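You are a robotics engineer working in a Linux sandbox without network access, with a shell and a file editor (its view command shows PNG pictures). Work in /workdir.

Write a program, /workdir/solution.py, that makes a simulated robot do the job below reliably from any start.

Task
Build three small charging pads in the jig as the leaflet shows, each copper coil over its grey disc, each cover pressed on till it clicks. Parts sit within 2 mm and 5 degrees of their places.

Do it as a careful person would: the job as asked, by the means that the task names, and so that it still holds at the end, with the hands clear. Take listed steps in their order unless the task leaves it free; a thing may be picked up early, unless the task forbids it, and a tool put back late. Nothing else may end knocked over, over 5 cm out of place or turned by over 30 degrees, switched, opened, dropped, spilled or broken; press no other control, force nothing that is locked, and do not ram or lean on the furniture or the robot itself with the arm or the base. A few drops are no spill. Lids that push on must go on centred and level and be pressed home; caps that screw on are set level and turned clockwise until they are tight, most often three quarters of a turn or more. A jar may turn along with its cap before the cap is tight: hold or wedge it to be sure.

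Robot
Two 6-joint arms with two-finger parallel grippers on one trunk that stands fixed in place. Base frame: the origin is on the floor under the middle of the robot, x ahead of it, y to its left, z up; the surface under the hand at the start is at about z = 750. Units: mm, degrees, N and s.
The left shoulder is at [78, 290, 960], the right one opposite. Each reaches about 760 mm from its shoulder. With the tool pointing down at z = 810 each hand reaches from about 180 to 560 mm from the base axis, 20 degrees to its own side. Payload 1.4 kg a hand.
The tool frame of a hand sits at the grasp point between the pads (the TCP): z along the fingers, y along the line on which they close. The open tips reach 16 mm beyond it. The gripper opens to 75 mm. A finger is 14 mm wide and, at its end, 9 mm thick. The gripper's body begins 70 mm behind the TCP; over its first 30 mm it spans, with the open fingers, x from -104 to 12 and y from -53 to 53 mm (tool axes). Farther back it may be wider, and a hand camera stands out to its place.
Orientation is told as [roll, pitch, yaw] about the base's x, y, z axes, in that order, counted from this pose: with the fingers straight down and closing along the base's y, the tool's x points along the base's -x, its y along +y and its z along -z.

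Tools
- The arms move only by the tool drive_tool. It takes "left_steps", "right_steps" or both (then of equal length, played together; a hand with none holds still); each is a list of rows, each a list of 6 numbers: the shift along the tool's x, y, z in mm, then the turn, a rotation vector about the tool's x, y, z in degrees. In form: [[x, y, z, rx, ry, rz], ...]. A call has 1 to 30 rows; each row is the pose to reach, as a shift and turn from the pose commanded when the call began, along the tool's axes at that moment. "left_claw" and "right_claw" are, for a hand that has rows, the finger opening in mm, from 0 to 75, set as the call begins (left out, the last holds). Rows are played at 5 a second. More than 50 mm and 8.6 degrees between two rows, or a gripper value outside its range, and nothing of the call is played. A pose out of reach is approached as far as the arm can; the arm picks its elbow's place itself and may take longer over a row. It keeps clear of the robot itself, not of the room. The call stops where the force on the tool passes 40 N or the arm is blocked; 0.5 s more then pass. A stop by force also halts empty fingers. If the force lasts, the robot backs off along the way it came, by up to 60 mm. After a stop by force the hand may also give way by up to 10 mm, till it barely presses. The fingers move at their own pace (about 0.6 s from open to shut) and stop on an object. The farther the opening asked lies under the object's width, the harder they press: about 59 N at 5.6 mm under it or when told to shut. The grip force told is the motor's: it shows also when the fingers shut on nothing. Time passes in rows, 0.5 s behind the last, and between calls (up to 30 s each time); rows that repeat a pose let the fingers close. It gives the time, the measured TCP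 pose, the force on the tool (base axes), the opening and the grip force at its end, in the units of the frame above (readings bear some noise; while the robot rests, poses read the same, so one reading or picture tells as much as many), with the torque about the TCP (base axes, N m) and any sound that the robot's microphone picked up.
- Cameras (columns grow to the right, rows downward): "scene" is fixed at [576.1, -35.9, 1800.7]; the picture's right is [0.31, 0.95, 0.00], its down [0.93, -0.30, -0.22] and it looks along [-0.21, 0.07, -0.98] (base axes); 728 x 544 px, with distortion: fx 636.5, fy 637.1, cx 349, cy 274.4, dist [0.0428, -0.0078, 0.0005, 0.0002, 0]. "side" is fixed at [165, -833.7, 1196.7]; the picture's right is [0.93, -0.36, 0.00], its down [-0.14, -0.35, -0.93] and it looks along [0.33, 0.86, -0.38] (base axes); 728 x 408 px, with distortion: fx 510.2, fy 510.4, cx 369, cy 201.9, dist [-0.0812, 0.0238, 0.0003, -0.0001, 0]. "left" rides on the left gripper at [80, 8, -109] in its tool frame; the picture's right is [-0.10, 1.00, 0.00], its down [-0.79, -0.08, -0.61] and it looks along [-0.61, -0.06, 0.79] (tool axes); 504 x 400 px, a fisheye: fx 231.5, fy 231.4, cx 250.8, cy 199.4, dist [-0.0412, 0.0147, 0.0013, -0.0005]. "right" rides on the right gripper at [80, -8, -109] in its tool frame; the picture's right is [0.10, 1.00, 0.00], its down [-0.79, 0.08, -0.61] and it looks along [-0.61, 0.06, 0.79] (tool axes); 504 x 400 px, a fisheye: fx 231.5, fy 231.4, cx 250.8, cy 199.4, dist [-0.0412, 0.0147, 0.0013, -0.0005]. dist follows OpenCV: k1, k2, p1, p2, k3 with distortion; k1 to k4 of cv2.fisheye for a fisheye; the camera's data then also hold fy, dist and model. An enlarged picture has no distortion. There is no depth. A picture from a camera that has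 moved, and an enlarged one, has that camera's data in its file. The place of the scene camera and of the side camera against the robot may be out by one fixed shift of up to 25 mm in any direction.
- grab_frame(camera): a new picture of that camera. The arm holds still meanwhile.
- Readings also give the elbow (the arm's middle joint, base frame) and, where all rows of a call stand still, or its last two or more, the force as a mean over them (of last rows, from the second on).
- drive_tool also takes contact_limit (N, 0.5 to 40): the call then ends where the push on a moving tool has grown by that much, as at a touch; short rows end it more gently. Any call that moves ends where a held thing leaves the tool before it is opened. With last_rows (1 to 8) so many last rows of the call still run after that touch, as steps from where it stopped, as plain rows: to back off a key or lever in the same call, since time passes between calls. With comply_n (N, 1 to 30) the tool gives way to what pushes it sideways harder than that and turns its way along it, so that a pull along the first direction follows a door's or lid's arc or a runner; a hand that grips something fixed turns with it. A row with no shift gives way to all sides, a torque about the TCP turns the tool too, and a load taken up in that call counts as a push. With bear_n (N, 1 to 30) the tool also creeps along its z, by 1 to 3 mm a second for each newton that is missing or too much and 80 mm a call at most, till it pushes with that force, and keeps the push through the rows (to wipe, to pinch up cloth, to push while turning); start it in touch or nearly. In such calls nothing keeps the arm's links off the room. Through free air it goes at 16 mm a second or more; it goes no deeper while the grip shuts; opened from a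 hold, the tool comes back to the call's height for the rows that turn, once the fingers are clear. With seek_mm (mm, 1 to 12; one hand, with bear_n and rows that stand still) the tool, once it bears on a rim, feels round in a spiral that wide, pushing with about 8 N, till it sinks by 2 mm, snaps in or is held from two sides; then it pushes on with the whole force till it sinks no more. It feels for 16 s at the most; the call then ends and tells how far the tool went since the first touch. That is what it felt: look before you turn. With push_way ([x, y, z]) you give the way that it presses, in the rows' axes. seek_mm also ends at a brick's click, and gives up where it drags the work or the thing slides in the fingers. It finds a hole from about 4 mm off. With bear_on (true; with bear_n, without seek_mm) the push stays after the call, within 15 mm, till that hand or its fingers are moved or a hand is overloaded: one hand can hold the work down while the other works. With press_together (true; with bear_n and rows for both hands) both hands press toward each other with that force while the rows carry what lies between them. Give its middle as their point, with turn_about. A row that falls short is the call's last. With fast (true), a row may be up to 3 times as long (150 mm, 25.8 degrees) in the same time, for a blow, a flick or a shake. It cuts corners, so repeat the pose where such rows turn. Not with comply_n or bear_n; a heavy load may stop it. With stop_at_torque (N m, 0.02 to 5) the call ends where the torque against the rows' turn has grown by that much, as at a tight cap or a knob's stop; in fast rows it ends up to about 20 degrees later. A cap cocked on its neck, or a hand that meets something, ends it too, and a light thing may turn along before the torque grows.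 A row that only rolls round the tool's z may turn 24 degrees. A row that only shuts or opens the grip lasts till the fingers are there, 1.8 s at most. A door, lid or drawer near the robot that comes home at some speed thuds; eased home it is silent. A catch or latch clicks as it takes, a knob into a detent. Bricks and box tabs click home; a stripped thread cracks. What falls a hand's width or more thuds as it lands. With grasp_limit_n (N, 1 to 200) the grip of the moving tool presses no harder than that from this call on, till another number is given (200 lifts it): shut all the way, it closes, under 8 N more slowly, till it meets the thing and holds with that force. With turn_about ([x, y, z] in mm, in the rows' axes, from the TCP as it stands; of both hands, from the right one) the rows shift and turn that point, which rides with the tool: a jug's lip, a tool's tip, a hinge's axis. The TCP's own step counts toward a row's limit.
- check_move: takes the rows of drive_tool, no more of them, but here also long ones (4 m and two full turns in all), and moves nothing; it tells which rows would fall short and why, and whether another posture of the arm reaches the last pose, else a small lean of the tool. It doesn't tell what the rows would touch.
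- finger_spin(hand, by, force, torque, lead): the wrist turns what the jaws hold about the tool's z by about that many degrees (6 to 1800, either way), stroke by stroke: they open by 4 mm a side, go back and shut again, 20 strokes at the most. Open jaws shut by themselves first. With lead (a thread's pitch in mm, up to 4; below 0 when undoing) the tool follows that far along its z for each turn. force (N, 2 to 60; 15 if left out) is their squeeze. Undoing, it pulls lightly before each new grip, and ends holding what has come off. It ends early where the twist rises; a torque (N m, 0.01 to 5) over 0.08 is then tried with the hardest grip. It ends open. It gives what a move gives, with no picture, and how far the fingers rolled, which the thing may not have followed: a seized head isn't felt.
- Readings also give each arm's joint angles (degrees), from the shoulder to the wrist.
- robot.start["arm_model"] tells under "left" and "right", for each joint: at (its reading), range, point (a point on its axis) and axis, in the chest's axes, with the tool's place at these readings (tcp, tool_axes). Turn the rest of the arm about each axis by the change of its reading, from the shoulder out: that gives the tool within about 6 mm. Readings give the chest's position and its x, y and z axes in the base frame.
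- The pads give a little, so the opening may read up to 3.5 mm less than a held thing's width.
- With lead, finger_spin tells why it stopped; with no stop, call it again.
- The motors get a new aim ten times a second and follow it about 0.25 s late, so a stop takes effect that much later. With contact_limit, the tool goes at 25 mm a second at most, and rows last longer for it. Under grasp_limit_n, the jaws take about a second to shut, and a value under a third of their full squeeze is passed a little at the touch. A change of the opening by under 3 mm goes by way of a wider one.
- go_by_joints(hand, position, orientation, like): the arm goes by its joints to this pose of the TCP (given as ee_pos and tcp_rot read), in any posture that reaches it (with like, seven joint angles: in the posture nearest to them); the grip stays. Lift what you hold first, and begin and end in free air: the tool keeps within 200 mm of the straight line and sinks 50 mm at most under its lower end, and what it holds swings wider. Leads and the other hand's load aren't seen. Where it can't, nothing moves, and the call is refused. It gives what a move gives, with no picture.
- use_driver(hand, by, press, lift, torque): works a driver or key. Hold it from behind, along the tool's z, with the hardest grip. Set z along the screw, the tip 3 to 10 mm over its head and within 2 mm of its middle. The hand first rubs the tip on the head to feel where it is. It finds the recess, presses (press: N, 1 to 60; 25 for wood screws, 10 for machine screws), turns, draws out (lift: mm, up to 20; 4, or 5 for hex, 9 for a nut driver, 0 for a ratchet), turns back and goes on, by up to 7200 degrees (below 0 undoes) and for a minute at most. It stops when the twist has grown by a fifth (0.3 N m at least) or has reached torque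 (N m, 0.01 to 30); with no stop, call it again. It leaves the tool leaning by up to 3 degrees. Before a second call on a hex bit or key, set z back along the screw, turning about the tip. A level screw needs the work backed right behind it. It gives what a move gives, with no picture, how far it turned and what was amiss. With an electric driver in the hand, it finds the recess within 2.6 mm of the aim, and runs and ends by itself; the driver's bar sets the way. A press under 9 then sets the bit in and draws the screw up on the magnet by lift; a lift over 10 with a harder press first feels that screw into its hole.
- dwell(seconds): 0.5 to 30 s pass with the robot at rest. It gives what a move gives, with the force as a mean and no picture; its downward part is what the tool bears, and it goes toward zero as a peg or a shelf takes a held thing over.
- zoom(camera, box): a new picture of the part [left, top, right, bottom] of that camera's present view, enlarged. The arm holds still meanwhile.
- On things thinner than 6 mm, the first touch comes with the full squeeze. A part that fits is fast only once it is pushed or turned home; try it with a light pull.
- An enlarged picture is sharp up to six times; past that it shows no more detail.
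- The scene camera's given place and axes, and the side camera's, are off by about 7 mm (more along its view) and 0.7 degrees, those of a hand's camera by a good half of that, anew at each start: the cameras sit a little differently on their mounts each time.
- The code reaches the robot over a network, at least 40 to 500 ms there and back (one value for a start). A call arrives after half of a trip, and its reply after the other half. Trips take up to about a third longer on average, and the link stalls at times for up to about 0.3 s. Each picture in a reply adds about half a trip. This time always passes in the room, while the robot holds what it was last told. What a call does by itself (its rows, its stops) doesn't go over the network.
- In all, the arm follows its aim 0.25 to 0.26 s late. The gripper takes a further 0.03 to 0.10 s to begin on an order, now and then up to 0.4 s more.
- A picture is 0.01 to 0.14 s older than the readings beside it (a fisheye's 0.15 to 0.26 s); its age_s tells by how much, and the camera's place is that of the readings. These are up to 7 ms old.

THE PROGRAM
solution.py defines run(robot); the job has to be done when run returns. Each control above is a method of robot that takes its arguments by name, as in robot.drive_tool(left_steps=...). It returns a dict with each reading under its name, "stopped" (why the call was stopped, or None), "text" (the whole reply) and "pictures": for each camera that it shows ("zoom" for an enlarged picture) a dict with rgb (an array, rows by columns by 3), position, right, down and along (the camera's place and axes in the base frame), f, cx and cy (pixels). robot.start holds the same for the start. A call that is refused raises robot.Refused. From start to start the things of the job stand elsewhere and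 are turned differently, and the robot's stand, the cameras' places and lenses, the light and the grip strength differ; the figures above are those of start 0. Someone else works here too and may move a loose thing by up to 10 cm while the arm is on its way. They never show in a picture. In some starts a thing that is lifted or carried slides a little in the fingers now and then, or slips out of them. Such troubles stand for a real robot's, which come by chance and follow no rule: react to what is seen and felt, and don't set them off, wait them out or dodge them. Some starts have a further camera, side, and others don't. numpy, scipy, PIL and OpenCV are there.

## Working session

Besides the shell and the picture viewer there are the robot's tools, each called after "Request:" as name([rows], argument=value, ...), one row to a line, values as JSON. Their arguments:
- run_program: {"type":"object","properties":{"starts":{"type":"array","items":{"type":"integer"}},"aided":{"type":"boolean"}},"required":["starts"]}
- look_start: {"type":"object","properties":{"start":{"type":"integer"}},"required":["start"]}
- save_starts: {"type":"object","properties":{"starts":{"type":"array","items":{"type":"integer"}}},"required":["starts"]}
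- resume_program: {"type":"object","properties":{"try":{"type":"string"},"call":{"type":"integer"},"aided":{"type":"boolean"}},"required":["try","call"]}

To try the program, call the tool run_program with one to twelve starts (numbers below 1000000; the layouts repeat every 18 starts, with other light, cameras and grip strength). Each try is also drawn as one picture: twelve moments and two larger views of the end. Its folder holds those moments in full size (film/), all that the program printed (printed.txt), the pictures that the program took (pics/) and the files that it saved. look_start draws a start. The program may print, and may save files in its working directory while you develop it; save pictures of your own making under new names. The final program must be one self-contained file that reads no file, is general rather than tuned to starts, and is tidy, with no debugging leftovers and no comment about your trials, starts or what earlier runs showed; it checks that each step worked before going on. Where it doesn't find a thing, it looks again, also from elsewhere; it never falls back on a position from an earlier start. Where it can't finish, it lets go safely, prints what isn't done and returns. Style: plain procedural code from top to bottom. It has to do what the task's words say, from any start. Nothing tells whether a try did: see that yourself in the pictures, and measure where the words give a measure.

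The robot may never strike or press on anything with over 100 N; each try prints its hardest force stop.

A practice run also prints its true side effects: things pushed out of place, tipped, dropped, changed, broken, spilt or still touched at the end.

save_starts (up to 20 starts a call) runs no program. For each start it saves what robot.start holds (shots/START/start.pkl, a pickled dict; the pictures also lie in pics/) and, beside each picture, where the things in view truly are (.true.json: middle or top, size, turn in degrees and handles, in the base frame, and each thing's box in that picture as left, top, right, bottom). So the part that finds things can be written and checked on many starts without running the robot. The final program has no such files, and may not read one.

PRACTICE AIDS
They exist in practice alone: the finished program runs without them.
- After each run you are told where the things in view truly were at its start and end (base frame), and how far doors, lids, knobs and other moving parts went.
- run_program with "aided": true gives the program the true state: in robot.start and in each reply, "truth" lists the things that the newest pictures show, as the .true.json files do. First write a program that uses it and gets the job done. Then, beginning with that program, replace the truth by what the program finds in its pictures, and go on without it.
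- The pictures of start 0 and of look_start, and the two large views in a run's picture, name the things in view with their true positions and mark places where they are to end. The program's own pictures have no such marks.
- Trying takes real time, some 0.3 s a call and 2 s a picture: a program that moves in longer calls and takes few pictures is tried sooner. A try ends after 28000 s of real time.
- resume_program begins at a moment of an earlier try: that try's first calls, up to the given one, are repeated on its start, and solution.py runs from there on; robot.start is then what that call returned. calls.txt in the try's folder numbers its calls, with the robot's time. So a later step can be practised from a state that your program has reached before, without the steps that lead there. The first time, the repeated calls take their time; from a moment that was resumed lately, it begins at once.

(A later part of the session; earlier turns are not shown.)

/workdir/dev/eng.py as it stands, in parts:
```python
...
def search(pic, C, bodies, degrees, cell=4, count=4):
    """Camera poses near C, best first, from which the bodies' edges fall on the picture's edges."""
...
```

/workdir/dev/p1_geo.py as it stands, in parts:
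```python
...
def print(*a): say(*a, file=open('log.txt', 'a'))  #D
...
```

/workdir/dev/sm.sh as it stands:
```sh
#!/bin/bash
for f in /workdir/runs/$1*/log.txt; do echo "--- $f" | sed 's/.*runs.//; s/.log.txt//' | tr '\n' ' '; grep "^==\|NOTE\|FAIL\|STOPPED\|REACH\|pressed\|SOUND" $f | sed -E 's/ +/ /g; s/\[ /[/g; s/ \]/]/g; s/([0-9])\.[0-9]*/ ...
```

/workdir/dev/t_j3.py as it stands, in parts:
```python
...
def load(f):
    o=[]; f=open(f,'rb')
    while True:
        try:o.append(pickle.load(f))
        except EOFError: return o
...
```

Request:
run_program(starts=[66,67,68,69,70,71,72,73,74,75,76,77], aided=true)

```text
start 66: the program ran to its end; ended at 1149 s after 646 calls; force stops 0; side effects: none; picture: runs/033_start66/film.png
truly, at the start (base frame, mm): bottom shell middle [338.0, 373.0, 771.0], turned 3.0 degrees; ferrite disc middle [535.0, 243.0, 767.0], turned -90.0 degrees; copper coil middle [533.0, 15.0, 767.0], turned -90.0 degrees; circuit board middle [457.0, 154.0, 768.0], turned -90.0 degrees; bottom shell middle [438.0, 378.0, 771.0], turned 3.0 degrees; ferrite disc middle [534.0, 167.0, 767.0], turned -90.0 degrees; copper coil middle [533.0, -61.0, 767.0], turned -90.0 degrees; circuit board middle [457.0, 54.0, 768.0], turned -90.0 degrees; bottom shell middle [538.0, 383.0, 771.0], turned 3.0 degrees; ferrite disc middle [534.0, 91.0, 767.0], turned -90.0 degrees; copper coil middle [532.0, -137.0, 767.0], turned -90.0 degrees; circuit board middle [456.0, -46.0, 768.0], turned -90.0 degrees; top cover middle [334.0, -278.0, 771.0], turned 8.0 degrees; top cover middle [433.0, -264.0, 771.0], turned 8.0 degrees; top cover middle [532.0, -250.0, 771.0], turned 8.0 degrees; cover board middle [433.0, -264.0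, 758.0], turned -82.0 degrees
truly, at the end (base frame, mm): bottom shell middle [350.0, -59.0, 773.0], turned -90.0 degrees; ferrite disc middle [367.0, 140.0, 773.0], turned -87.0 degrees; copper coil middle [367.0, 140.0, 775.0], turned -56.0 degrees; circuit board middle [331.0, 140.0, 774.0], turned -90.0 degrees; bottom shell middle [350.0, 140.0, 773.0], turned -90.0 degrees; ferrite disc middle [367.0, 41.0, 773.0], turned -78.0 degrees; copper coil middle [366.0, -59.0, 775.0], turned -126.0 degrees; circuit board middle [332.0, 41.0, 774.0], turned -90.0 degrees; bottom shell middle [350.0, 40.0, 773.0], turned -90.0 degrees; ferrite disc middle [366.0, -59.0, 773.0], turned -69.0 degrees; copper coil middle [367.0, 41.0, 775.0], turned -110.0 degrees; circuit board middle [331.0, -59.0, 774.0], turned -90.0 degrees; top cover middle [356.0, 140.0, 776.0], turned 90.0 degrees; top cover middle [356.0, 40.0, 776.0], turned -90.0 degrees; top cover middle [356.0, -59.0, 776.0], turned -90.0 degrees; post cap middle [325.0, 495.0, 757.0], turned -90.0 degrees
[5, 5, 5] 2 1148.5

start 67: the program ran to its end; ended at 1868 s after 1015 calls; force stops 0; side effects: none; picture: runs/033_start67/film.png
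truly, at the start (base frame, mm): bottom shell middle [440.0, 278.0, 771.0], turned -10.0 degrees; ferrite disc middle [590.0, 130.0, 767.0], turned -90.0 degrees; copper coil middle [590.0, -98.0, 767.0], turned -90.0 degrees; circuit board middle [513.0, 40.0, 768.0], turned -90.0 degrees; bottom shell middle [539.0, 260.0, 771.0], turned -10.0 degrees; ferrite disc middle [590.0, 54.0, 767.0], turned -90.0 degrees; copper coil middle [590.0, -174.0, 767.0], turned -90.0 degrees; circuit board middle [513.0, -60.0, 768.0], turned -90.0 degrees; bottom shell middle [637.0, 241.0, 771.0], turned -10.0 degrees; ferrite disc middle [590.0, -22.0, 767.0], turned -90.0 degrees; copper coil middle [590.0, -250.0, 767.0], turned -90.0 degrees; circuit board middle [513.0, -160.0, 768.0], turned -90.0 degrees; top cover middle [386.0, -384.0, 771.0], turned 1.0 degrees; top cover middle [486.0, -382.0, 771.0], turned 1.0 degrees; top cover middle [586.0, -381.0, 771.0], turned 1.0 degrees; post cap middle [375.0, 395.0, 757.0], turned -90.0 degrees
truly, at the end (base frame, mm): bottom shell middle [400.0, -60.0, 773.0], turned -90.0 degrees; ferrite disc middle [416.0, -160.0, 773.0], turned -105.0 degrees; copper coil middle [416.0, -160.0, 775.0], turned -99.0 degrees; circuit board middle [381.0, 40.0, 774.0], turned -90.0 degrees; bottom shell middle [400.0, -160.0, 773.0], turned -90.0 degrees; ferrite disc middle [416.0, 41.0, 773.0], turned -63.0 degrees; copper coil middle [417.0, -59.0, 775.0], turned -102.0 degrees; circuit board middle [382.0, -59.0, 774.0], turned -90.0 degrees; bottom shell middle [400.0, 40.0, 773.0], turned -90.0 degrees; ferrite disc middle [417.0, -59.0, 773.0], turned -125.0 degrees; copper coil middle [416.0, 41.0, 775.0], turned -102.0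 degrees; circuit board middle [381.0, -159.0, 774.0], turned -90.0 degrees; top cover middle [406.0, 40.0, 776.0], turned -90.0 degrees; top cover middle [406.0, -60.0, 776.0], turned -90.0 degrees; top cover middle [406.0, -160.0, 776.0], turned -90.0 degrees; arm collar middle [375.0, 515.0, 765.0], turned -90.0 degrees
[5, 5, 5] 3 1868.1

start 68: the program ran to its end; ended at 1454 s after 676 calls; force stops 0; side effects: none; picture: runs/033_start68/film.png
truly, at the start (base frame, mm): bottom shell middle [343.0, 362.0, 771.0], turned -7.0 degrees; ferrite disc middle [526.0, 228.0, 767.0], turned -89.0 degrees; copper coil middle [530.0, 0.0, 767.0], turned -89.0 degrees; circuit board middle [451.0, 137.0, 768.0], turned -89.0 degrees; bottom shell middle [442.0, 350.0, 771.0], turned -7.0 degrees; ferrite disc middle [528.0, 152.0, 767.0], turned -89.0 degrees; copper coil middle [532.0, -76.0, 767.0], turned -89.0 degrees; circuit board middle [453.0, 37.0, 768.0], turned -89.0 degrees; bottom shell middle [541.0, 337.0, 771.0], turned -7.0 degrees; ferrite disc middle [529.0, 76.0, 767.0], turned -89.0 degrees; copper coil middle [533.0, -151.0, 767.0], turned -89.0 degrees; circuit board middle [454.0, -63.0, 768.0], turned -89.0 degrees; top cover middle [428.0, -263.0, 771.0], turned 0.0 degrees; top cover middle [528.0, -263.0, 771.0], turned 0.0 degrees; top cover middle [628.0, -263.0, 771.0], turned 0.0 degrees; peg board middle [500.0, 38.0, 761.0], turned -89.0 degrees
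truly, at the end (base frame, mm): bottom shell middle [350.0, -60.0, 773.0], turned -90.0 degrees; ferrite disc middle [366.0, 140.0, 773.0], turned -80.0 degrees; copper coil middle [367.0, 140.0, 775.0], turned -92.0 degrees; circuit board middle [331.0, 140.0, 774.0], turned -90.0 degrees; bottom shell middle [350.0, 140.0, 773.0], turned -90.0 degrees; ferrite disc middle [366.0, 40.0, 773.0], turned -70.0 degrees; copper coil middle [366.0, -60.0, 775.0], turned -115.0 degrees; circuit board middle [331.0, -60.0, 774.0], turned -90.0 degrees; bottom shell middle [350.0, 40.0, 773.0], turned -90.0 degrees; ferrite disc middle [366.0, -60.0, 773.0], turned -62.0 degrees; copper coil middle [366.0, 40.0, 775.0], turned -101.0 degrees; circuit board middle [331.0, 40.0, 774.0], turned -90.0 degrees; top cover middle [356.0, 140.0, 776.0], turned -90.0 degrees; top cover middle [356.0, 40.0, 776.0], turned 90.0 degrees; top cover middle [356.0, -60.0, 776.0], turned 90.0 degrees; post cap middle [325.0, 495.0, 757.0], turned -90.0 degrees
[5, 5, 5] 3 1453.5

start 69: the program ran to its end; ended at 1535 s after 742 calls; force stops 0; side effects: none; picture: runs/033_start69/film.png
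truly, at the start (base frame, mm): bottom shell middle [336.0, 231.0, 771.0], turned 4.0 degrees; ferrite disc middle [531.0, 121.0, 767.0], turned -90.0 degrees; copper coil middle [531.0, -107.0, 767.0], turned -90.0 degrees; circuit board middle [454.0, 31.0, 768.0], turned -90.0 degrees; bottom shell middle [436.0, 238.0, 771.0], turned 4.0 degrees; ferrite disc middle [531.0, 45.0, 767.0], turned -90.0 degrees; copper coil middle [531.0, -183.0, 767.0], turned -90.0 degrees; circuit board middle [454.0, -69.0, 768.0], turned -90.0 degrees; bottom shell middle [536.0, 244.0, 771.0], turned 4.0 degrees; ferrite disc middle [531.0, -31.0, 767.0], turned -90.0 degrees; copper coil middle [531.0, -259.0, 767.0], turned -90.0 degrees; circuit board middle [454.0, -169.0, 768.0], turned -90.0 degrees; top cover middle [315.0, -373.0, 771.0], turned -4.0 degrees; top cover middle [415.0, -379.0, 771.0], turned -4.0 degrees; top cover middle [515.0, -385.0, 771.0], turned -4.0 degrees; post cap middle [325.0, 395.0, 757.0], turned -90.0 degrees
truly, at the end (base frame, mm): bottom shell middle [350.0, -60.0, 773.0], turned -90.0 degrees; ferrite disc middle [367.0, 40.0, 773.0], turned -69.0 degrees; copper coil middle [366.0, -59.0, 775.0], turned -110.0 degrees; circuit board middle [332.0, 40.0, 774.0], turned -90.0 degrees; bottom shell middle [350.0, -160.0, 773.0], turned -90.0 degrees; ferrite disc middle [366.0, -59.0, 773.0], turned -56.0 degrees; copper coil middle [367.0, -160.0, 775.0], turned -102.0 degrees; circuit board middle [331.0, -59.0, 774.0], turned -90.0 degrees; bottom shell middle [350.0, 40.0, 773.0], turned -90.0 degrees; ferrite disc middle [367.0, -160.0, 773.0], turned 168.0 degrees; copper coil middle [367.0, 40.0, 775.0], turned -96.0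 degrees; circuit board middle [332.0, -160.0, 774.0], turned -90.0 degrees; top cover middle [356.0, 40.0, 776.0], turned -90.0 degrees; top cover middle [356.0, -60.0, 776.0], turned -90.0 degrees; top cover middle [356.0, -160.0, 776.0], turned -90.0 degrees; arm collar middle [325.0, 515.0, 765.0], turned -90.0 degrees
[5, 5, 5] 3 1535.1

start 70: the program ran to its end; ended at 1340 s after 745 calls; force stops 0; side effects: none; picture: runs/033_start70/film.png
truly, at the start (base frame, mm): bottom shell middle [417.0, 228.0, 771.0], turned 1.0 degrees; ferrite disc middle [594.0, 122.0, 767.0], turned -90.0 degrees; copper coil middle [594.0, -106.0, 767.0], turned -90.0 degrees; circuit board middle [517.0, 32.0, 768.0], turned -90.0 degrees; bottom shell middle [517.0, 229.0, 771.0], turned 1.0 degrees; ferrite disc middle [594.0, 46.0, 767.0], turned -90.0 degrees; copper coil middle [594.0, -182.0, 767.0], turned -90.0 degrees; circuit board middle [517.0, -68.0, 768.0], turned -90.0 degrees; bottom shell middle [617.0, 230.0, 771.0], turned 1.0 degrees; ferrite disc middle [594.0, -30.0, 767.0], turned -90.0 degrees; copper coil middle [594.0, -258.0, 767.0], turned -90.0 degrees; circuit board middle [517.0, -168.0, 768.0], turned -90.0 degrees; top cover middle [373.0, -380.0, 771.0], turned 1.0 degrees; top cover middle [473.0, -378.0, 771.0], turned 1.0 degrees; top cover middle [573.0, -376.0, 771.0], turned 1.0 degrees; post cap middle [375.0, 395.0, 757.0], turned -90.0 degrees
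truly, at the end (base frame, mm): bottom shell middle [400.0, -60.0, 773.0], turned -90.0 degrees; ferrite disc middle [416.0, -160.0, 773.0], turned -104.0 degrees; copper coil middle [416.0, -160.0, 775.0], turned -101.0 degrees; circuit board middle [382.0, 41.0, 774.0], turned -90.0 degrees; bottom shell middle [400.0, -160.0, 773.0], turned -90.0 degrees; ferrite disc middle [416.0, 41.0, 773.0], turned -64.0 degrees; copper coil middle [416.0, -60.0, 775.0], turned -100.0 degrees; circuit board middle [381.0, -59.0, 774.0], turned -89.0 degrees; bottom shell middle [400.0, 40.0, 773.0], turned -90.0 degrees; ferrite disc middle [416.0, -59.0, 773.0], turned -119.0 degrees; copper coil middle [416.0, 40.0, 775.0], turned -101.0 degrees; circuit board middle [381.0, -160.0, 774.0], turned -90.0 degrees; top cover middle [406.0, 40.0, 776.0], turned -90.0 degrees; top cover middle [406.0, -60.0, 776.0], turned -90.0 degrees; top cover middle [406.0, -160.0, 776.0], turned -90.0 degrees; arm collar middle [375.0, 515.0, 765.0], turned -90.0 degrees
[5, 5, 5] 3 1340.1

start 71: the program ran to its end; ended at 1177 s after 605 calls; force stops 0; side effects: none; picture: runs/033_start71/film.png
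truly, at the start (base frame, mm): bottom shell middle [380.0, 241.0, 771.0], turned 5.0 degrees; ferrite disc middle [540.0, 130.0, 767.0], turned -90.0 degrees; copper coil middle [540.0, -98.0, 767.0], turned -90.0 degrees; circuit board middle [463.0, 40.0, 768.0], turned -90.0 degrees; bottom shell middle [480.0, 250.0, 771.0], turned 5.0 degrees; ferrite disc middle [540.0, 54.0, 767.0], turned -90.0 degrees; copper coil middle [540.0, -174.0, 767.0], turned -90.0 degrees; circuit board middle [463.0, -60.0, 768.0], turned -90.0 degrees; bottom shell middle [579.0, 259.0, 771.0], turned 5.0 degrees; ferrite disc middle [540.0, -22.0, 767.0], turned -90.0 degrees; copper coil middle [540.0, -250.0, 767.0], turned -90.0 degrees; circuit board middle [463.0, -160.0, 768.0], turned -90.0 degrees; top cover middle [368.0, -376.0, 771.0], turned 0.0 degrees; top cover middle [468.0, -377.0, 771.0], turned 0.0 degrees; top cover middle [568.0, -378.0, 771.0], turned 0.0 degrees; shell board middle [479.0, 257.0, 758.0], turned -85.0 degrees
truly, at the end (base frame, mm): bottom shell middle [350.0, 40.0, 773.0], turned -90.0 degrees; ferrite disc middle [367.0, 41.0, 773.0], turned -69.0 degrees; copper coil middle [366.0, -160.0, 775.0], turned -102.0 degrees; circuit board middle [331.0, 41.0, 774.0], turned -90.0 degrees; bottom shell middle [350.0, -160.0, 773.0], turned -90.0 degrees; ferrite disc middle [366.0, -60.0, 773.0], turned -56.0 degrees; copper coil middle [366.0, -60.0, 775.0], turned -101.0 degrees; circuit board middle [331.0, -60.0, 774.0], turned -90.0 degrees; bottom shell middle [350.0, -60.0, 773.0], turned -90.0 degrees; ferrite disc middle [366.0, -160.0, 773.0], turned -124.0 degrees; copper coil middle [367.0, 40.0, 775.0], turned -100.0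 degrees; circuit board middle [331.0, -161.0, 774.0], turned -91.0 degrees; top cover middle [356.0, 40.0, 776.0], turned -90.0 degrees; top cover middle [356.0, -60.0, 776.0], turned -90.0 degrees; top cover middle [356.0, -160.0, 776.0], turned -90.0 degrees; arm collar middle [325.0, 515.0, 765.0], turned -90.0 degrees
[5, 5, 5] 3 1177.2

start 72: the program ran to its end; ended at 1097 s after 637 calls; force stops 0; side effects: none; picture: runs/033_start72/film.png
truly, at the start (base frame, mm): bottom shell middle [365.0, 333.0, 771.0], turned -4.0 degrees; ferrite disc middle [526.0, 177.0, 767.0], turned -90.0 degrees; copper coil middle [528.0, -51.0, 767.0], turned -90.0 degrees; circuit board middle [450.0, 86.0, 768.0], turned -90.0 degrees; bottom shell middle [465.0, 326.0, 771.0], turned -4.0 degrees; ferrite disc middle [527.0, 101.0, 767.0], turned -90.0 degrees; copper coil middle [529.0, -127.0, 767.0], turned -90.0 degrees; circuit board middle [451.0, -14.0, 768.0], turned -90.0 degrees; bottom shell middle [565.0, 320.0, 771.0], turned -4.0 degrees; ferrite disc middle [527.0, 25.0, 767.0], turned -90.0 degrees; copper coil middle [529.0, -203.0, 767.0], turned -90.0 degrees; circuit board middle [452.0, -114.0, 768.0], turned -90.0 degrees; top cover middle [364.0, -322.0, 771.0], turned -4.0 degrees; top cover middle [463.0, -329.0, 771.0], turned -4.0 degrees; top cover middle [563.0, -336.0, 771.0], turned -4.0 degrees; shell board middle [465.0, 333.0, 758.0], turned -94.0 degrees
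truly, at the end (base frame, mm): bottom shell middle [350.0, -110.0, 773.0], turned -90.0 degrees; ferrite disc middle [366.0, 90.0, 773.0], turned -77.0 degrees; copper coil middle [367.0, 90.0, 775.0], turned -119.0 degrees; circuit board middle [332.0, 90.0, 774.0], turned -91.0 degrees; bottom shell middle [350.0, 90.0, 773.0], turned -90.0 degrees; ferrite disc middle [366.0, -10.0, 773.0], turned -67.0 degrees; copper coil middle [366.0, -110.0, 775.0], turned -111.0 degrees; circuit board middle [331.0, -10.0, 774.0], turned -89.0 degrees; bottom shell middle [350.0, -10.0, 773.0], turned -90.0 degrees; ferrite disc middle [366.0, -110.0, 773.0], turned -56.0 degrees; copper coil middle [366.0, -10.0, 775.0], turned -102.0 degrees; circuit board middle [331.0, -110.0, 774.0], turned -90.0 degrees; top cover middle [356.0, 90.0, 776.0], turned 90.0 degrees; top cover middle [356.0, -10.0, 776.0], turned 90.0 degrees; top cover middle [356.0, -110.0, 776.0], turned -90.0 degrees; post cap middle [325.0, 445.0, 757.0], turned -90.0 degrees
[5, 5, 5] 3 1096.5

start 73: the program ran to its end; ended at 1753 s after 746 calls; force stops 0; side effects: none; picture: runs/033_start73/film.png
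truly, at the start (base frame, mm): bottom shell middle [389.0, 327.0, 771.0], turned -6.0 degrees; ferrite disc middle [588.0, 194.0, 767.0], turned -90.0 degrees; copper coil middle [586.0, -34.0, 767.0], turned -90.0 degrees; circuit board middle [510.0, 105.0, 768.0], turned -90.0 degrees; bottom shell middle [488.0, 317.0, 771.0], turned -6.0 degrees; ferrite disc middle [587.0, 118.0, 767.0], turned -90.0 degrees; copper coil middle [585.0, -110.0, 767.0], turned -90.0 degrees; circuit board middle [509.0, 5.0, 768.0], turned -90.0 degrees; bottom shell middle [588.0, 307.0, 771.0], turned -6.0 degrees; ferrite disc middle [586.0, 42.0, 767.0], turned -90.0 degrees; copper coil middle [585.0, -186.0, 767.0], turned -90.0 degrees; circuit board middle [508.0, -95.0, 768.0], turned -90.0 degrees; top cover middle [411.0, -331.0, 771.0], turned 8.0 degrees; top cover middle [510.0, -316.0, 771.0], turned 8.0 degrees; top cover middle [609.0, -302.0, 771.0], turned 8.0 degrees; cover board middle [510.0, -317.0, 758.0], turned -82.0 degrees
truly, at the end (base frame, mm): bottom shell middle [400.0, -110.0, 773.0], turned -90.0 degrees; ferrite disc middle [416.0, 91.0, 773.0], turned -79.0 degrees; copper coil middle [416.0, -110.0, 775.0], turned -122.0 degrees; circuit board middle [381.0, 90.0, 774.0], turned -90.0 degrees; bottom shell middle [400.0, -10.0, 773.0], turned -90.0 degrees; ferrite disc middle [417.0, -110.0, 773.0], turned -69.0 degrees; copper coil middle [416.0, 91.0, 775.0], turned -103.0 degrees; circuit board middle [382.0, -9.0, 774.0], turned -90.0 degrees; bottom shell middle [400.0, 90.0, 773.0], turned -90.0 degrees; ferrite disc middle [417.0, -10.0, 773.0], turned -58.0 degrees; copper coil middle [417.0, -10.0, 775.0], turned -101.0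 degrees; circuit board middle [381.0, -109.0, 774.0], turned -91.0 degrees; top cover middle [406.0, 90.0, 776.0], turned 90.0 degrees; top cover middle [406.0, -10.0, 776.0], turned -90.0 degrees; top cover middle [406.0, -110.0, 776.0], turned 91.0 degrees; post cap middle [375.0, 445.0, 757.0], turned -90.0 degrees
[5, 5, 5] 3 1752.5

start 74: the program ran to its end; ended at 1272 s after 696 calls; force stops 0; side effects: none; picture: runs/033_start74/film.png
truly, at the start (base frame, mm): bottom shell middle [405.0, 317.0, 771.0], turned 3.0 degrees; ferrite disc middle [578.0, 193.0, 767.0], turned -90.0 degrees; copper coil middle [579.0, -35.0, 767.0], turned -90.0 degrees; circuit board middle [501.0, 103.0, 768.0], turned -90.0 degrees; bottom shell middle [505.0, 322.0, 771.0], turned 3.0 degrees; ferrite disc middle [578.0, 117.0, 767.0], turned -90.0 degrees; copper coil middle [579.0, -111.0, 767.0], turned -90.0 degrees; circuit board middle [501.0, 3.0, 768.0], turned -90.0 degrees; bottom shell middle [605.0, 327.0, 771.0], turned 3.0 degrees; ferrite disc middle [578.0, 41.0, 767.0], turned -90.0 degrees; copper coil middle [579.0, -187.0, 767.0], turned -90.0 degrees; circuit board middle [502.0, -97.0, 768.0], turned -90.0 degrees; top cover middle [399.0, -314.0, 771.0], turned 3.0 degrees; top cover middle [499.0, -308.0, 771.0], turned 3.0 degrees; top cover middle [598.0, -303.0, 771.0], turned 3.0 degrees; post cap middle [375.0, 445.0, 757.0], turned -90.0 degrees
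truly, at the end (base frame, mm): bottom shell middle [400.0, -110.0, 773.0], turned -90.0 degrees; ferrite disc middle [417.0, 90.0, 773.0], turned -79.0 degrees; copper coil middle [416.0, -109.0, 775.0], turned -123.0 degrees; circuit board middle [381.0, 91.0, 774.0], turned -90.0 degrees; bottom shell middle [400.0, -10.0, 773.0], turned -90.0 degrees; ferrite disc middle [416.0, -109.0, 773.0], turned -108.0 degrees; copper coil middle [416.0, 90.0, 775.0], turned -98.0 degrees; circuit board middle [382.0, -10.0, 774.0], turned -90.0 degrees; bottom shell middle [400.0, 90.0, 773.0], turned -90.0 degrees; ferrite disc middle [416.0, -10.0, 773.0], turned -58.0 degrees; copper coil middle [417.0, -10.0, 775.0], turned -102.0 degrees; circuit board middle [382.0, -110.0, 774.0], turned -90.0 degrees; top cover middle [406.0, 90.0, 776.0], turned 90.0 degrees; top cover middle [406.0, -10.0, 776.0], turned -90.0 degrees; top cover middle [406.0, -110.0, 776.0], turned 90.0 degrees; post cap middle [375.0, 445.0, 757.0], turned -90.0 degrees
[5, 5, 5] 3 1272.2

start 75: the program ran to its end; ended at 1419 s after 819 calls; force stops 0; side effects: none; picture: runs/033_start75/film.png
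truly, at the start (base frame, mm): bottom shell middle [383.0, 365.0, 771.0], turned 5.0 degrees; ferrite disc middle [587.0, 216.0, 767.0], turned -89.0 degrees; copper coil middle [591.0, -12.0, 767.0], turned -89.0 degrees; circuit board middle [512.0, 125.0, 768.0], turned -89.0 degrees; bottom shell middle [482.0, 374.0, 771.0], turned 5.0 degrees; ferrite disc middle [588.0, 140.0, 767.0], turned -89.0 degrees; copper coil middle [592.0, -88.0, 767.0], turned -89.0 degrees; circuit board middle [513.0, 25.0, 768.0], turned -89.0 degrees; bottom shell middle [582.0, 382.0, 771.0], turned 5.0 degrees; ferrite disc middle [590.0, 64.0, 767.0], turned -89.0 degrees; copper coil middle [593.0, -164.0, 767.0], turned -89.0 degrees; circuit board middle [515.0, -75.0, 768.0], turned -89.0 degrees; top cover middle [461.0, -283.0, 771.0], turned 3.0 degrees; top cover middle [561.0, -279.0, 771.0], turned 3.0 degrees; top cover middle [660.0, -274.0, 771.0], turned 3.0 degrees; shell board middle [482.0, 380.0, 758.0], turned -85.0 degrees
truly, at the end (base frame, mm): bottom shell middle [400.0, -60.0, 773.0], turned -90.0 degrees; ferrite disc middle [417.0, 140.0, 773.0], turned -79.0 degrees; copper coil middle [416.0, -60.0, 775.0], turned -119.0 degrees; circuit board middle [382.0, 140.0, 774.0], turned -90.0 degrees; bottom shell middle [400.0, 140.0, 773.0], turned -90.0 degrees; ferrite disc middle [417.0, 41.0, 773.0], turned -70.0 degrees; copper coil middle [417.0, 40.0, 775.0], turned -104.0 degrees; circuit board middle [381.0, 41.0, 774.0], turned -90.0 degrees; bottom shell middle [400.0, 40.0, 773.0], turned -90.0 degrees; ferrite disc middle [416.0, -60.0, 773.0], turned -61.0 degrees; copper coil middle [417.0, 140.0, 775.0], turned -68.0 degrees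; circuit board middle [381.0, -61.0, 774.0], turned -90.0 degrees; top cover middle [406.0, 140.0, 776.0], turned 90.0 degrees; top cover middle [406.0, 40.0, 776.0], turned -90.0 degrees; top cover middle [406.0, -60.0, 776.0], turned -90.0 degrees; post cap middle [375.0, 495.0, 757.0], turned -90.0 degrees
[5, 5, 5] 3 1418.8

start 76: the program ran to its end; ended at 1011 s after 592 calls; force stops 0; side effects: none; picture: runs/033_start76/film.png
truly, at the start (base frame, mm): bottom shell middle [299.0, 305.0, 771.0], turned -3.0 degrees; ferrite disc middle [493.0, 192.0, 767.0], turned -89.0 degrees; copper coil middle [495.0, -36.0, 767.0], turned -89.0 degrees; circuit board middle [417.0, 101.0, 768.0], turned -89.0 degrees; bottom shell middle [399.0, 300.0, 771.0], turned -3.0 degrees; ferrite disc middle [494.0, 116.0, 767.0], turned -89.0 degrees; copper coil middle [496.0, -112.0, 767.0], turned -89.0 degrees; circuit board middle [418.0, 1.0, 768.0], turned -89.0 degrees; bottom shell middle [499.0, 295.0, 771.0], turned -3.0 degrees; ferrite disc middle [494.0, 40.0, 767.0], turned -89.0 degrees; copper coil middle [497.0, -188.0, 767.0], turned -89.0 degrees; circuit board middle [419.0, -99.0, 768.0], turned -89.0 degrees; top cover middle [264.0, -307.0, 771.0], turned -1.0 degrees; top cover middle [364.0, -308.0, 771.0], turned -1.0 degrees; top cover middle [464.0, -309.0, 771.0], turned -1.0 degrees; cover board middle [364.0, -308.0, 758.0], turned -91.0 degrees
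truly, at the end (base frame, mm): bottom shell middle [300.0, -110.0, 773.0], turned -90.0 degrees; ferrite disc middle [317.0, 91.0, 773.0], turned -75.0 degrees; copper coil middle [317.0, -9.0, 775.0], turned -127.0 degrees; circuit board middle [282.0, 91.0, 774.0], turned -90.0 degrees; bottom shell middle [300.0, 90.0, 773.0], turned -90.0 degrees; ferrite disc middle [317.0, -10.0, 773.0], turned -68.0 degrees; copper coil middle [317.0, -109.0, 775.0], turned -112.0 degrees; circuit board middle [282.0, -9.0, 774.0], turned -90.0 degrees; bottom shell middle [300.0, -10.0, 773.0], turned -90.0 degrees; ferrite disc middle [317.0, -109.0, 773.0], turned -59.0 degrees; copper coil middle [317.0, 90.0, 775.0], turned -100.0 degrees; circuit board middle [282.0, -109.0, 774.0], turned -90.0 degrees; top cover middle [306.0, 90.0, 776.0], turned -90.0 degrees; top cover middle [306.0, -10.0, 776.0], turned -90.0 degrees; top cover middle [306.0, -110.0, 776.0], turned -90.0 degrees; post cap middle [275.0, 445.0, 757.0], turned -90.0 degrees
[5, 5, 5] 3 1010.7

start 77: the program ran to its end; ended at 1469 s after 712 calls; force stops 0; side effects: none; picture: runs/033_start77/film.png
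truly, at the start (base frame, mm): bottom shell middle [356.0, 268.0, 771.0], turned -1.0 degrees; ferrite disc middle [540.0, 145.0, 767.0], turned -90.0 degrees; copper coil middle [540.0, -83.0, 767.0], turned -90.0 degrees; circuit board middle [463.0, 55.0, 768.0], turned -90.0 degrees; bottom shell middle [456.0, 265.0, 771.0], turned -1.0 degrees; ferrite disc middle [540.0, 69.0, 767.0], turned -90.0 degrees; copper coil middle [540.0, -159.0, 767.0], turned -90.0 degrees; circuit board middle [463.0, -45.0, 768.0], turned -90.0 degrees; bottom shell middle [556.0, 263.0, 771.0], turned -1.0 degrees; ferrite disc middle [540.0, -7.0, 767.0], turned -90.0 degrees; copper coil middle [540.0, -235.0, 767.0], turned -90.0 degrees; circuit board middle [463.0, -145.0, 768.0], turned -90.0 degrees; top cover middle [404.0, -374.0, 771.0], turned 1.0 degrees; top cover middle [504.0, -372.0, 771.0], turned 1.0 degrees; top cover middle [604.0, -370.0, 771.0], turned 1.0 degrees; post cap middle [325.0, 395.0, 757.0], turned -90.0 degrees
truly, at the end (base frame, mm): bottom shell middle [350.0, -160.0, 773.0], turned -90.0 degrees; ferrite disc middle [367.0, 40.0, 773.0], turned -71.0 degrees; copper coil middle [367.0, -160.0, 775.0], turned -111.0 degrees; circuit board middle [332.0, 40.0, 774.0], turned -90.0 degrees; bottom shell middle [350.0, -60.0, 773.0], turned -90.0 degrees; ferrite disc middle [366.0, -59.0, 773.0], turned -57.0 degrees; copper coil middle [366.0, -59.0, 775.0], turned -102.0 degrees; circuit board middle [331.0, -60.0, 774.0], turned -89.0 degrees; bottom shell middle [350.0, 40.0, 773.0], turned -90.0 degrees; ferrite disc middle [367.0, -160.0, 773.0], turned -102.0 degrees; copper coil middle [367.0, 41.0, 775.0], turned -98.0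 degrees; circuit board middle [331.0, -159.0, 774.0], turned -90.0 degrees; top cover middle [356.0, 40.0, 776.0], turned -90.0 degrees; top cover middle [356.0, -60.0, 776.0], turned -90.0 degrees; top cover middle [356.0, -160.0, 776.0], turned 90.0 degrees; arm collar middle [325.0, 515.0, 765.0], turned -90.0 degrees
[5, 5, 5] 3 1468.6
```

```bash
cd /workdir; dev/sm.sh 033; grep -n "^== cover" runs/033_start66/log.txt; ls runs/033_start66 | grep -v "look\|cp_"
```

```text
033_start66 she@56 she@130 she@192 dis@252 dis@322 dis@378 coi@437 coi@497 coi@570 boa@635 boa@712 boa@808 cov@879 P12 ~P28 cov@1008 ! cov@1068 ! 
033_start67 she@55 {slipped shell 43 89 [434 41 825]} {lost shell [433 41 766]} {found [443 52 772] yaw 16 tilt 0} she@144 she@216 she@305 she@376 she@456 she@507 dis@566 ~dis@767 dis@832 ggcoi@1050 coi@1112 coi@1168 boa@1239 boa@1321 boa@1402 cov@1485 ! P12 cov@1592 ! sli@1677 cov@1711 {slipped cover 43 1741 [415 -181 837]} {lost cover [414 -181 766]} ~~{found [408 -183 771] yaw 180 tilt 1} cov@1779 ! 
033_start68 she@49 she@145 she@217 dis@302 dis@379 dis@455 coi@516 coi@608 gcoi@708 boa@800 boa@891 ~boa@992 cov@1077 ~~~~~~~~! cov@1195 ! sli@1262 sli@1301 cov@1337 ! P12 
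033_start69 she@50 she@131 she@205 she@298 dis@356 dis@438 dis@476 dis@518 gdis@592 dis@678 coi@738 ggcoi@877 coi@947 boa@1021 boa@1093 boa@1189 cov@1284 ! cov@1364 ! cov@1437 g! 
033_start70 she@46 she@105 she@184 she@255 she@306 dis@359 ~dis@485 dis@524 dis@588 dis@616 coi@685 coi@741 coi@838 boa@897 boa@985 boa@1062 cov@1129 ! cov@1190 ! cov@1259 ! 
033_start71 she@48 she@120 she@194 she@266 dis@324 dis@399 dis@467 coi@528 coi@597 coi@661 boa@717 boa@793 boa@860 cov@932 ! cov@1001 ! cov@1062 ! P12 
033_start72 she@46 she@120 she@181 gdis@254 dis@322 dis@397 coi@462 coi@538 coi@594 boa@671 boa@736 boa@811 cov@872 ! cov@942 ! P12 cov@1026 ! 
033_start73 she@57 she@139 she@230 dis@326 dis@415 dis@530 ~coi@648 coi@752 coi@848 boa@950 boa@1046 boa@1161 cov@1278 ! P12 cov@1430 ! sli@1543 sli@1589 cov@1624 g! P12 
033_start74 she@57 she@114 she@181 she@229 dis@280 dis@345 dis@391 dis@479 gcoi@535 coi@614 coi@682 boa@757 boa@818 boa@885 cov@970 ! P12 cov@1086 ! sli@1154 cov@1188 ! 
033_start75 she@56 she@113 she@164 she@212 dis@264 dis@308 dis@371 dis@432 dis@491 coi@539 coi@683 coi@794 boa@860 boa@929 boa@994 cov@1061 ! P12 cov@1182 ! sli@1276 sli@1310 cov@1346 ! 
033_start76 she@45 she@98 she@156 dis@214 dis@267 dis@324 coi@373 coi@463 coi@528 boa@616 boa@685 boa@758 cov@823 ! cov@888 ! cov@945 ! 
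033_start77 she@46 she@105 she@174 she@254 dis@328 {slipped disc 25 387 [367 -172 832]} {lost disc [369 -172 766]} {found [434 -119 757] yaw 1 tilt 3} dis@417 {lost disc [434 -119 766]} {found [436 -115 753] yaw 0 tilt 8} dis@508 dis@569 dis@638 coi@701 coi@793 gcoi@869 boa@949 boa@1025 boa@1106 {lost board [465 -156 766]} {found [467 -170 764] yaw 37 tilt 23} boa@1155 cov@1231 ! cov@1298 g! sli@1358 cov@1394 g! 
627:== cover [ 349.62 -261.74  766.  ] to [366.76 155.92] right (20, 0, 0, 0, 1.5) 27 879.1
709:== cover [ 547.17 -231.38  766.  ] to [369.38 -43.58] right (0, 0, 0, 0, 1.5) 5 1008.0
750:== cover [ 447.84 -246.43  766.  ] to [368.32  56.23] right (0, 0, 0, 0, 1.5) 4 1068.7
calls.txt
film
film.png
follows.pkl
log.txt
moves.pkl
pics
printed.txt
solution.py
top.pkl
```

```bash
cd /workdir; sed -n 655,800p runs/033_start66/log.txt | grep -v "   move\|jump miss" | cut -c1-200
```

```text
      true top cover [355, 140, 780] yaw 90.0 tilt 1
  look 175 r 0.55 0.55 off [-0.32 -0.09 -0.57 -0.09 -0.03 -0.01] pe:0.72/93 di:0.47/58 co:0.49/110 bo:0.60/208 ji:0.58/514 sh:0.90/15 sh:0.47/166 sh:0.49/271 he:0.56/530
  servo [-2.2  -0.64  1.92 -0.63 -0.82 -0.13]
      true top cover [357, 140, 780] yaw 90.0 tilt 1
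  look 176 r 0.53 0.55 off [ 0.21 -0.07 -0.13  0.03  0.03  0.  ] pe:0.74/94 di:0.49/59 co:0.51/111 bo:0.61/209 ji:0.60/513 sh:0.91/15 sh:0.27/205 sh:0.48/273 he:0.56/530
  servo [-0.6  -0.64  1.46 -0.72 -1.23 -0.06]
      true ferrite disc [367, 140, 773] yaw -87.0 tilt 0
      true copper coil [367, 140, 775] yaw -56.0 tilt 0
      true circuit board [332, 140, 774] yaw -90.0 tilt 0
      true top cover [356, 140, 777] yaw 90.0 tilt 1
  look 177 r 0.56 0.56 off [ 0.32  0.46  1.02  0.1  -0.02  0.04] pe:0.73/95 di:0.45/58 co:0.48/111 bo:0.60/208 ji:0.60/523 sh:0.90/15 sh:0.55/165 sh:0.48/273 he:0.54/530
  down 2 [-0.01 -0.56  1.43 -0.77 -1.1   0.03] lowest 0.00 [ -7.  -11.    1.5]
      true ferrite disc [367, 140, 774] yaw -87.0 tilt 1
      true copper coil [367, 141, 776] yaw -57.0 tilt 1
      true circuit board [332, 140, 775] yaw -90.0 tilt 1
      true top cover [356, 140, 776] yaw 90.0 tilt 1
  look 178 r 0.56 0.56 off [-0.17 -0.81 -0.09 -0.05  0.12 -0.1 ] pe:0.74/95 di:0.46/58 co:0.49/111 bo:0.61/204 ji:0.59/527 sh:0.91/15 sh:0.55/175 sh:0.47/269 he:0.53/500
  down 7 [ 0.38 -0.12  0.77 -0.67 -0.91 -0.16] lowest 0.00 [-1.8 -3.4  3.9]
      true copper coil [367, 141, 775] yaw -57.0 tilt 0
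      true top cover [356, 140, 776] yaw 90.0 tilt 0
  look 179 r 0.57 0.56 off [-0.01  0.67 -0.89 -0.03  0.02 -0.1 ] pe:0.76/166 di:0.40/61 co:0.53/105 bo:0.56/199 ji:0.60/557 sh:0.90/15 sh:0.48/90 sh:0.49/279
  inspect [0.67 0.65 0.64 0.63 0.63 0.39] [-0.33 -0.05 -0.87  0.3   0.83 -0.  ] 
  look 181 l 0.61 0.61 off [-0.37 -0.97  0.   -0.07  0.09 -0.13] pe:0.89/64 di:0.32/56 di:0.39/37 co:0.58/86 co:0.55/71 bo:0.57/145 bo:0.64/28 ji:0.65/432 co:0.81/132 sh:0.89/21 sh:0.57/96 sh:0.47/68 
  look 182 l 0.63 0.61 off [ 0.18 -0.12 -0.13  0.01 -0.03 -0.07] pe:0.86/114 di:0.39/61 di:0.45/21 co:0.56/95 co:0.43/26 bo:0.55/164 ji:0.63/668 co:0.76/414 sh:0.91/19 sh:0.63/55 sh:0.59/140 sh:0.54/2
  servo [ 0.54  0.41 -5.7   0.11 -0.07  0.01]
  look 183 l 0.63 0.61 off [ 0.06  0.31 -0.2   0.01 -0.04  0.06] pe:0.85/109 di:0.41/64 co:0.55/98 bo:0.54/171 ji:0.63/677 co:0.76/409 sh:0.91/17 sh:0.59/43 sh:0.58/131 sh:0.55/251
  servo [ 1.12 -0.3   0.32  0.2   0.08 -0.71]
  pressed 12 [-1.8  2.3 14.4]
  NOTE swaying 0.61 0.42 elbow 100
  look 184 l 0.62 0.61 off [-0.28 -0.49  1.84 -0.04  0.02 -0.04] pe:0.86/106 di:0.39/61 di:0.45/22 co:0.57/94 co:0.45/28 bo:0.56/162 ji:0.62/722 co:0.75/408 sh:0.91/19 sh:0.61/57 sh:0.50/144 sh:0.54/2
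  servo [-3.06  0.93 -3.9   0.42  1.1   0.43]
  look 185 l 0.62 0.61 off [-0.04  0.41 -1.56 -0.01 -0.   -0.04] pe:0.85/109 di:0.39/62 di:0.45/21 co:0.55/95 co:0.40/26 bo:0.55/165 ji:0.63/698 co:0.75/410 sh:0.91/17 sh:0.61/54 sh:0.53/135 sh:0.54/2
  servo [-0.27  0.15  0.21 -0.09  0.    1.04]
  pressed 28 [-2.3  0.6 28.5]
  look 186 l 0.57 0.57 off [-0.47  0.03 -0.05  0.13  0.07 -0.03] pe:0.84/106 di:0.36/60 di:0.41/27 co:0.57/92 co:0.52/36 bo:0.55/158 ji:0.60/614 sh:0.90/19 sh:0.60/65 sh:0.51/121 sh:0.52/251
  inspect [0.75 0.72 0.72 0.72 0.72 0.72] [-0.18 -0.02  0.27  0.02  0.26  0.36] 
  placed [ 0.15  0.03 -0.11 -0.18  0.41  0.04] tilt 0.4
CHECKPOINT 1008.0
== cover [ 547.17 -231.38  766.  ] to [369.38 -43.58] right (0, 0, 0, 0, 1.5) 5 1008.0
  look 188 r 0.77 0.77 off [-1.35  3.32  0.98  0.5   0.01 -0.05] pe:0.71/35 co:0.80/113 co:0.79/172 co:0.80/157
  look 189 r 0.71 0.75 off [ 0.19  0.25 -0.72  0.16  0.16  0.16] pe:0.71/153 co:0.78/152 co:0.77/197 co:0.68/544
  servo [ 0.94 -1.29  0.42 -0.07 -0.21 -0.29]
  servo [  0.94  -1.29 -15.58  -0.07  -0.21  -0.29]
  look 190 r 0.70 0.73 off [-0.24 -0.31  0.01  0.08  0.   -0.06] pe:0.77/110 co:0.76/137 co:0.76/193 co:0.66/557
  servo [-0.41  0.08 -0.57 -0.03  0.13 -0.02]
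  closed 55.1
      true top cover [529, -250, 793] yaw 8.0 tilt 1
  look 191 r 0.72 0.75 off [-0.03 -0.28 -0.04 -0.12  0.14 -0.01] pe:0.65/89 co:0.79/119 co:0.74/240 he:0.66/540
  grip vs plan [-0.39 -0.04  0.15  0.4  -0.29 -0.01] width 55.1 tips -1.43
      true top cover [358, -59, 820] yaw -90.0 tilt 1
  look 192 r 0.56 0.56 off [ 0.8  -0.11 -0.11  0.08 -0.37  0.04] pe:0.69/62 di:0.46/82 co:0.51/84 bo:0.55/142 bo:0.47/269 ji:0.64/540 co:0.84/39 co:0.81/63 co:0.74/89 sh:0.35/146 sh:0.47/31 sh:0.49/31
      true top cover [356, -60, 789] yaw -90.0 tilt 1
  look 193 r 0.55 0.55 off [ 0.37  0.3   0.04  0.03 -0.04 -0.01] pe:0.77/87 di:0.45/62 co:0.51/97 bo:0.55/165 ji:0.62/563 co:0.81/33 co:0.73/26 co:0.70/68 sh:0.34/193 sh:0.37/19 sh:0.45/264 he:0.71/54
  servo [-3.91 -3.73 -7.07 -0.06 -0.56  0.37]
      true top cover [357, -58, 781] yaw -90.0 tilt 1
  look 194 r 0.56 0.56 off [-0.05 -0.21 -0.29  0.    0.01 -0.01] pe:0.77/86 di:0.46/64 co:0.52/100 bo:0.56/170 ji:0.61/583 co:0.77/29 co:0.72/21 co:0.68/56 sh:0.44/194 sh:0.35/16 sh:0.46/266 he:0.71/5
  servo [-0.39 -0.16  0.76  0.13 -0.33  0.02]
      true top cover [355, -59, 777] yaw -90.0 tilt 0
  look 195 r 0.57 0.57 off [ 0.13  0.05  0.58  0.01 -0.02  0.03] pe:0.78/84 di:0.49/64 co:0.53/101 bo:0.57/173 ji:0.60/571 co:0.77/28 co:0.68/15 co:0.68/55 sh:0.53/84 sh:0.46/259 he:0.70/539
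  down 2 [-0.12 -0.03  0.93 -0.21  0.19 -0.  ] lowest 0.00 [-1.  -1.3  2.9]
SOUND heard: snap
      true top cover [356, -59, 776] yaw -90.0 tilt 0
  look 196 r 0.57 0.56 off [-0.11  0.32 -0.53 -0.06  0.05  0.06] pe:0.80/92 di:0.42/59 co:0.49/92 bo:0.55/154 ji:0.59/633 co:0.82/36 co:0.77/37 co:0.71/78 sh:0.49/119 sh:0.40/27 sh:0.46/276
  inspect [0.74 0.71 0.71 0.71 0.71 0.71] [-0.19  0.01  0.33 -0.01  0.08 -0.07] 
  placed [ 0.3  -0.01 -0.41 -0.21  0.27 -0.07] tilt 0.3
CHECKPOINT 1068.7
== cover [ 447.84 -246.43  766.  ] to [368.32  56.23] right (0, 0, 0, 0, 1.5) 4 1068.7
  look 198 r 0.79 0.79 off [-0.66  0.86  1.35  0.6  -0.01 -0.05] pe:0.80/25 co:0.83/153 co:0.81/154
  look 199 r 0.72 0.75 off [ 0.31  0.33 -0.37 -0.07  0.07 -0.03] pe:0.80/60 co:0.79/183 co:0.70/544
  servo [ 0.8  -0.15  0.5  -0.07  0.01 -0.1 ]
  servo [  0.8   -0.15 -15.5   -0.07   0.01  -0.1 ]
  look 200 r 0.71 0.75 off [-0.2   0.15  0.28  0.02 -0.09  0.  ] pe:0.80/50 co:0.79/173 co:0.69/558
  servo [ 0.87 -0.44 -0.8  -0.14  0.03 -0.1 ]
  look 201 r 0.70 0.74 off [-0.33  0.4  -0.18 -0.03  0.09  0.15] pe:0.79/51 co:0.79/170 co:0.68/557
  servo [-0.12 -0.03 -0.12 -0.08 -0.86  0.45]
  closed 55.3
      true top cover [432, -264, 795] yaw 8.0 tilt 0
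  look 202 r 0.77 0.77 off [ 0.11 -0.41 -0.34 -0.03 -0.14 -0.12] pe:0.80/65 ji:0.86/16 co:0.80/168 he:0.64/545
  grip vs plan [-0.1  -0.01  0.19  0.07  0.91 -0.52] width 55.3 tips -1.56
      true top cover [357, 39, 820] yaw -90.0 tilt 1
  look 203 r 0.58 0.61 off [ 1.01  0.26  0.71  0.07 -0.22 -0.02] pe:0.65/110 bo:0.48/273 ji:0.61/582 co:0.76/192 co:0.76/170 sh:0.41/120 sh:0.51/121 sh:0.31/146 he:0.62/552
      true top cover [356, 39, 788] yaw -90.0 tilt 1
  look 204 r 0.60 0.62 off [ 0.2  -0.46 -0.19  0.01 -0.   -0.1 ] pe:0.79/127 ji:0.59/604 co:0.80/171 co:0.76/189 sh:0.42/112 sh:0.47/92 sh:0.38/193 he:0.70/548
  servo [-3.26 -4.27 -6.35 -0.16 -0.45  0.12]
      true top cover [356, 41, 781] yaw -90.0 tilt 1
  look 205 r 0.61 0.63 off [-0.13  0.07 -0.08  0.05 -0.09  0.09] pe:0.80/128 ji:0.59/612 co:0.81/175 co:0.77/196 sh:0.46/109 sh:0.48/98 sh:0.35/153 he:0.70/545
  servo [-1.27  0.04  0.5   0.21 -0.19  0.01]
      true top cover [358, 42, 781] yaw -90.0 tilt 1
  look 206 r 0.60 0.62 off [ 0.47 -0.1   0.05 -0.02 -0.02 -0.12] pe:0.79/130 ji:0.58/616 co:0.80/176 co:0.78/190 sh:0.46/111 sh:0.48/99 sh:0.38/207 he:0.70/547
  servo [ 0.72  0.5   0.63  0.23 -0.74  0.06]
  look 207 r 0.60 0.62 off [-0.48 -0.14 -0.21 -0.17  0.02  0.09] pe:0.79/130 ji:0.58/620 co:0.78/182 co:0.77/194 sh:0.46/106 sh:0.48/110 sh:0.37/207 he:0.71/545
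  servo [ 0.15  0.58  0.73  0.16 -0.7  -0.02]
      true ferrite disc [367, 41, 773] yaw -78.0 tilt 0
      true circuit board [332, 41, 774] yaw -89.0 tilt 0
      true copper coil [367, 41, 775] yaw -110.0 tilt 0
      true top cover [356, 40, 777] yaw -90.0 tilt 1
  look 208 r 0.62 0.63 off [ 0.1   0.46  0.91  0.1  -0.08  0.03] pe:0.80/128 ji:0.56/630 co:0.78/174 co:0.78/191 sh:0.48/111 sh:0.51/91 sh:0.57/147 he:0.70/545
  down 2 [ 0.05 -0.02  0.92 -0.21 -0.28  0.21] lowest 0.00 [-1.3 -1.7  3.2]
SOUND heard: snap
      true top cover [356, 40, 776] yaw -90.0 tilt 0
  look 209 r 0.63 0.64 off [ 0.44 -0.66 -0.95  0.02  0.28 -0.15] pe:0.83/126 ji:0.58/639 co:0.78/178 co:0.78/181 sh:0.46/99 sh:0.50/111 sh:0.41/62
  inspect [0.75 0.72 0.72 0.54 0.52 0.42] [ 0.24 -0.66  0.11 -0.04  0.77 -0.05] 
  placed [ 0.11  0.04  0.12 -0.36  0.49  0.  ] tilt 0.6
```

```bash
cd /workdir; python - <<'E'
import pickle,collections,re
f=open('runs/033_start66/moves.pkl','rb'); L=[]
while True:
    try: L.append(pickle.load(f))
    except EOFError: break
for m in L:
    t=re.search(r'time: ([\d.]+)',m['text'])
    t=float(t.group(1)) if t else -1
    if 935<t<960 or 'snap' in m['text']: print(t, m['w'][:3], [l[:140] for l in m['text'].splitlines() if not re.match(r'(left|right|chest|time|truth)',l)])
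E
tail -3 runs/033_start66/calls.txt | cut -c1-300
```

```text
935.5 [0.4 0.3 0. ] []
939.5 [ -7.  -11.    1.5] []
944.0 [-1.8 -3.4  3.9] []
947.9 [-0.5 -0.1  0.1] []
949.1 [3.1 6.2 0.2] []
952.1 [3.9 6.5 0.1] []
958.0 [-0.8  0.5 -0.2] []
1062.5 [-5.4 -5.2  5.6] ['heard: snap']
1129.8 [-2.8 -3.6  5.2] ['heard: snap']
644 1136.2 s zoom
645 1141.8 s drive_tool
646 1148.5 s drive_tool
```

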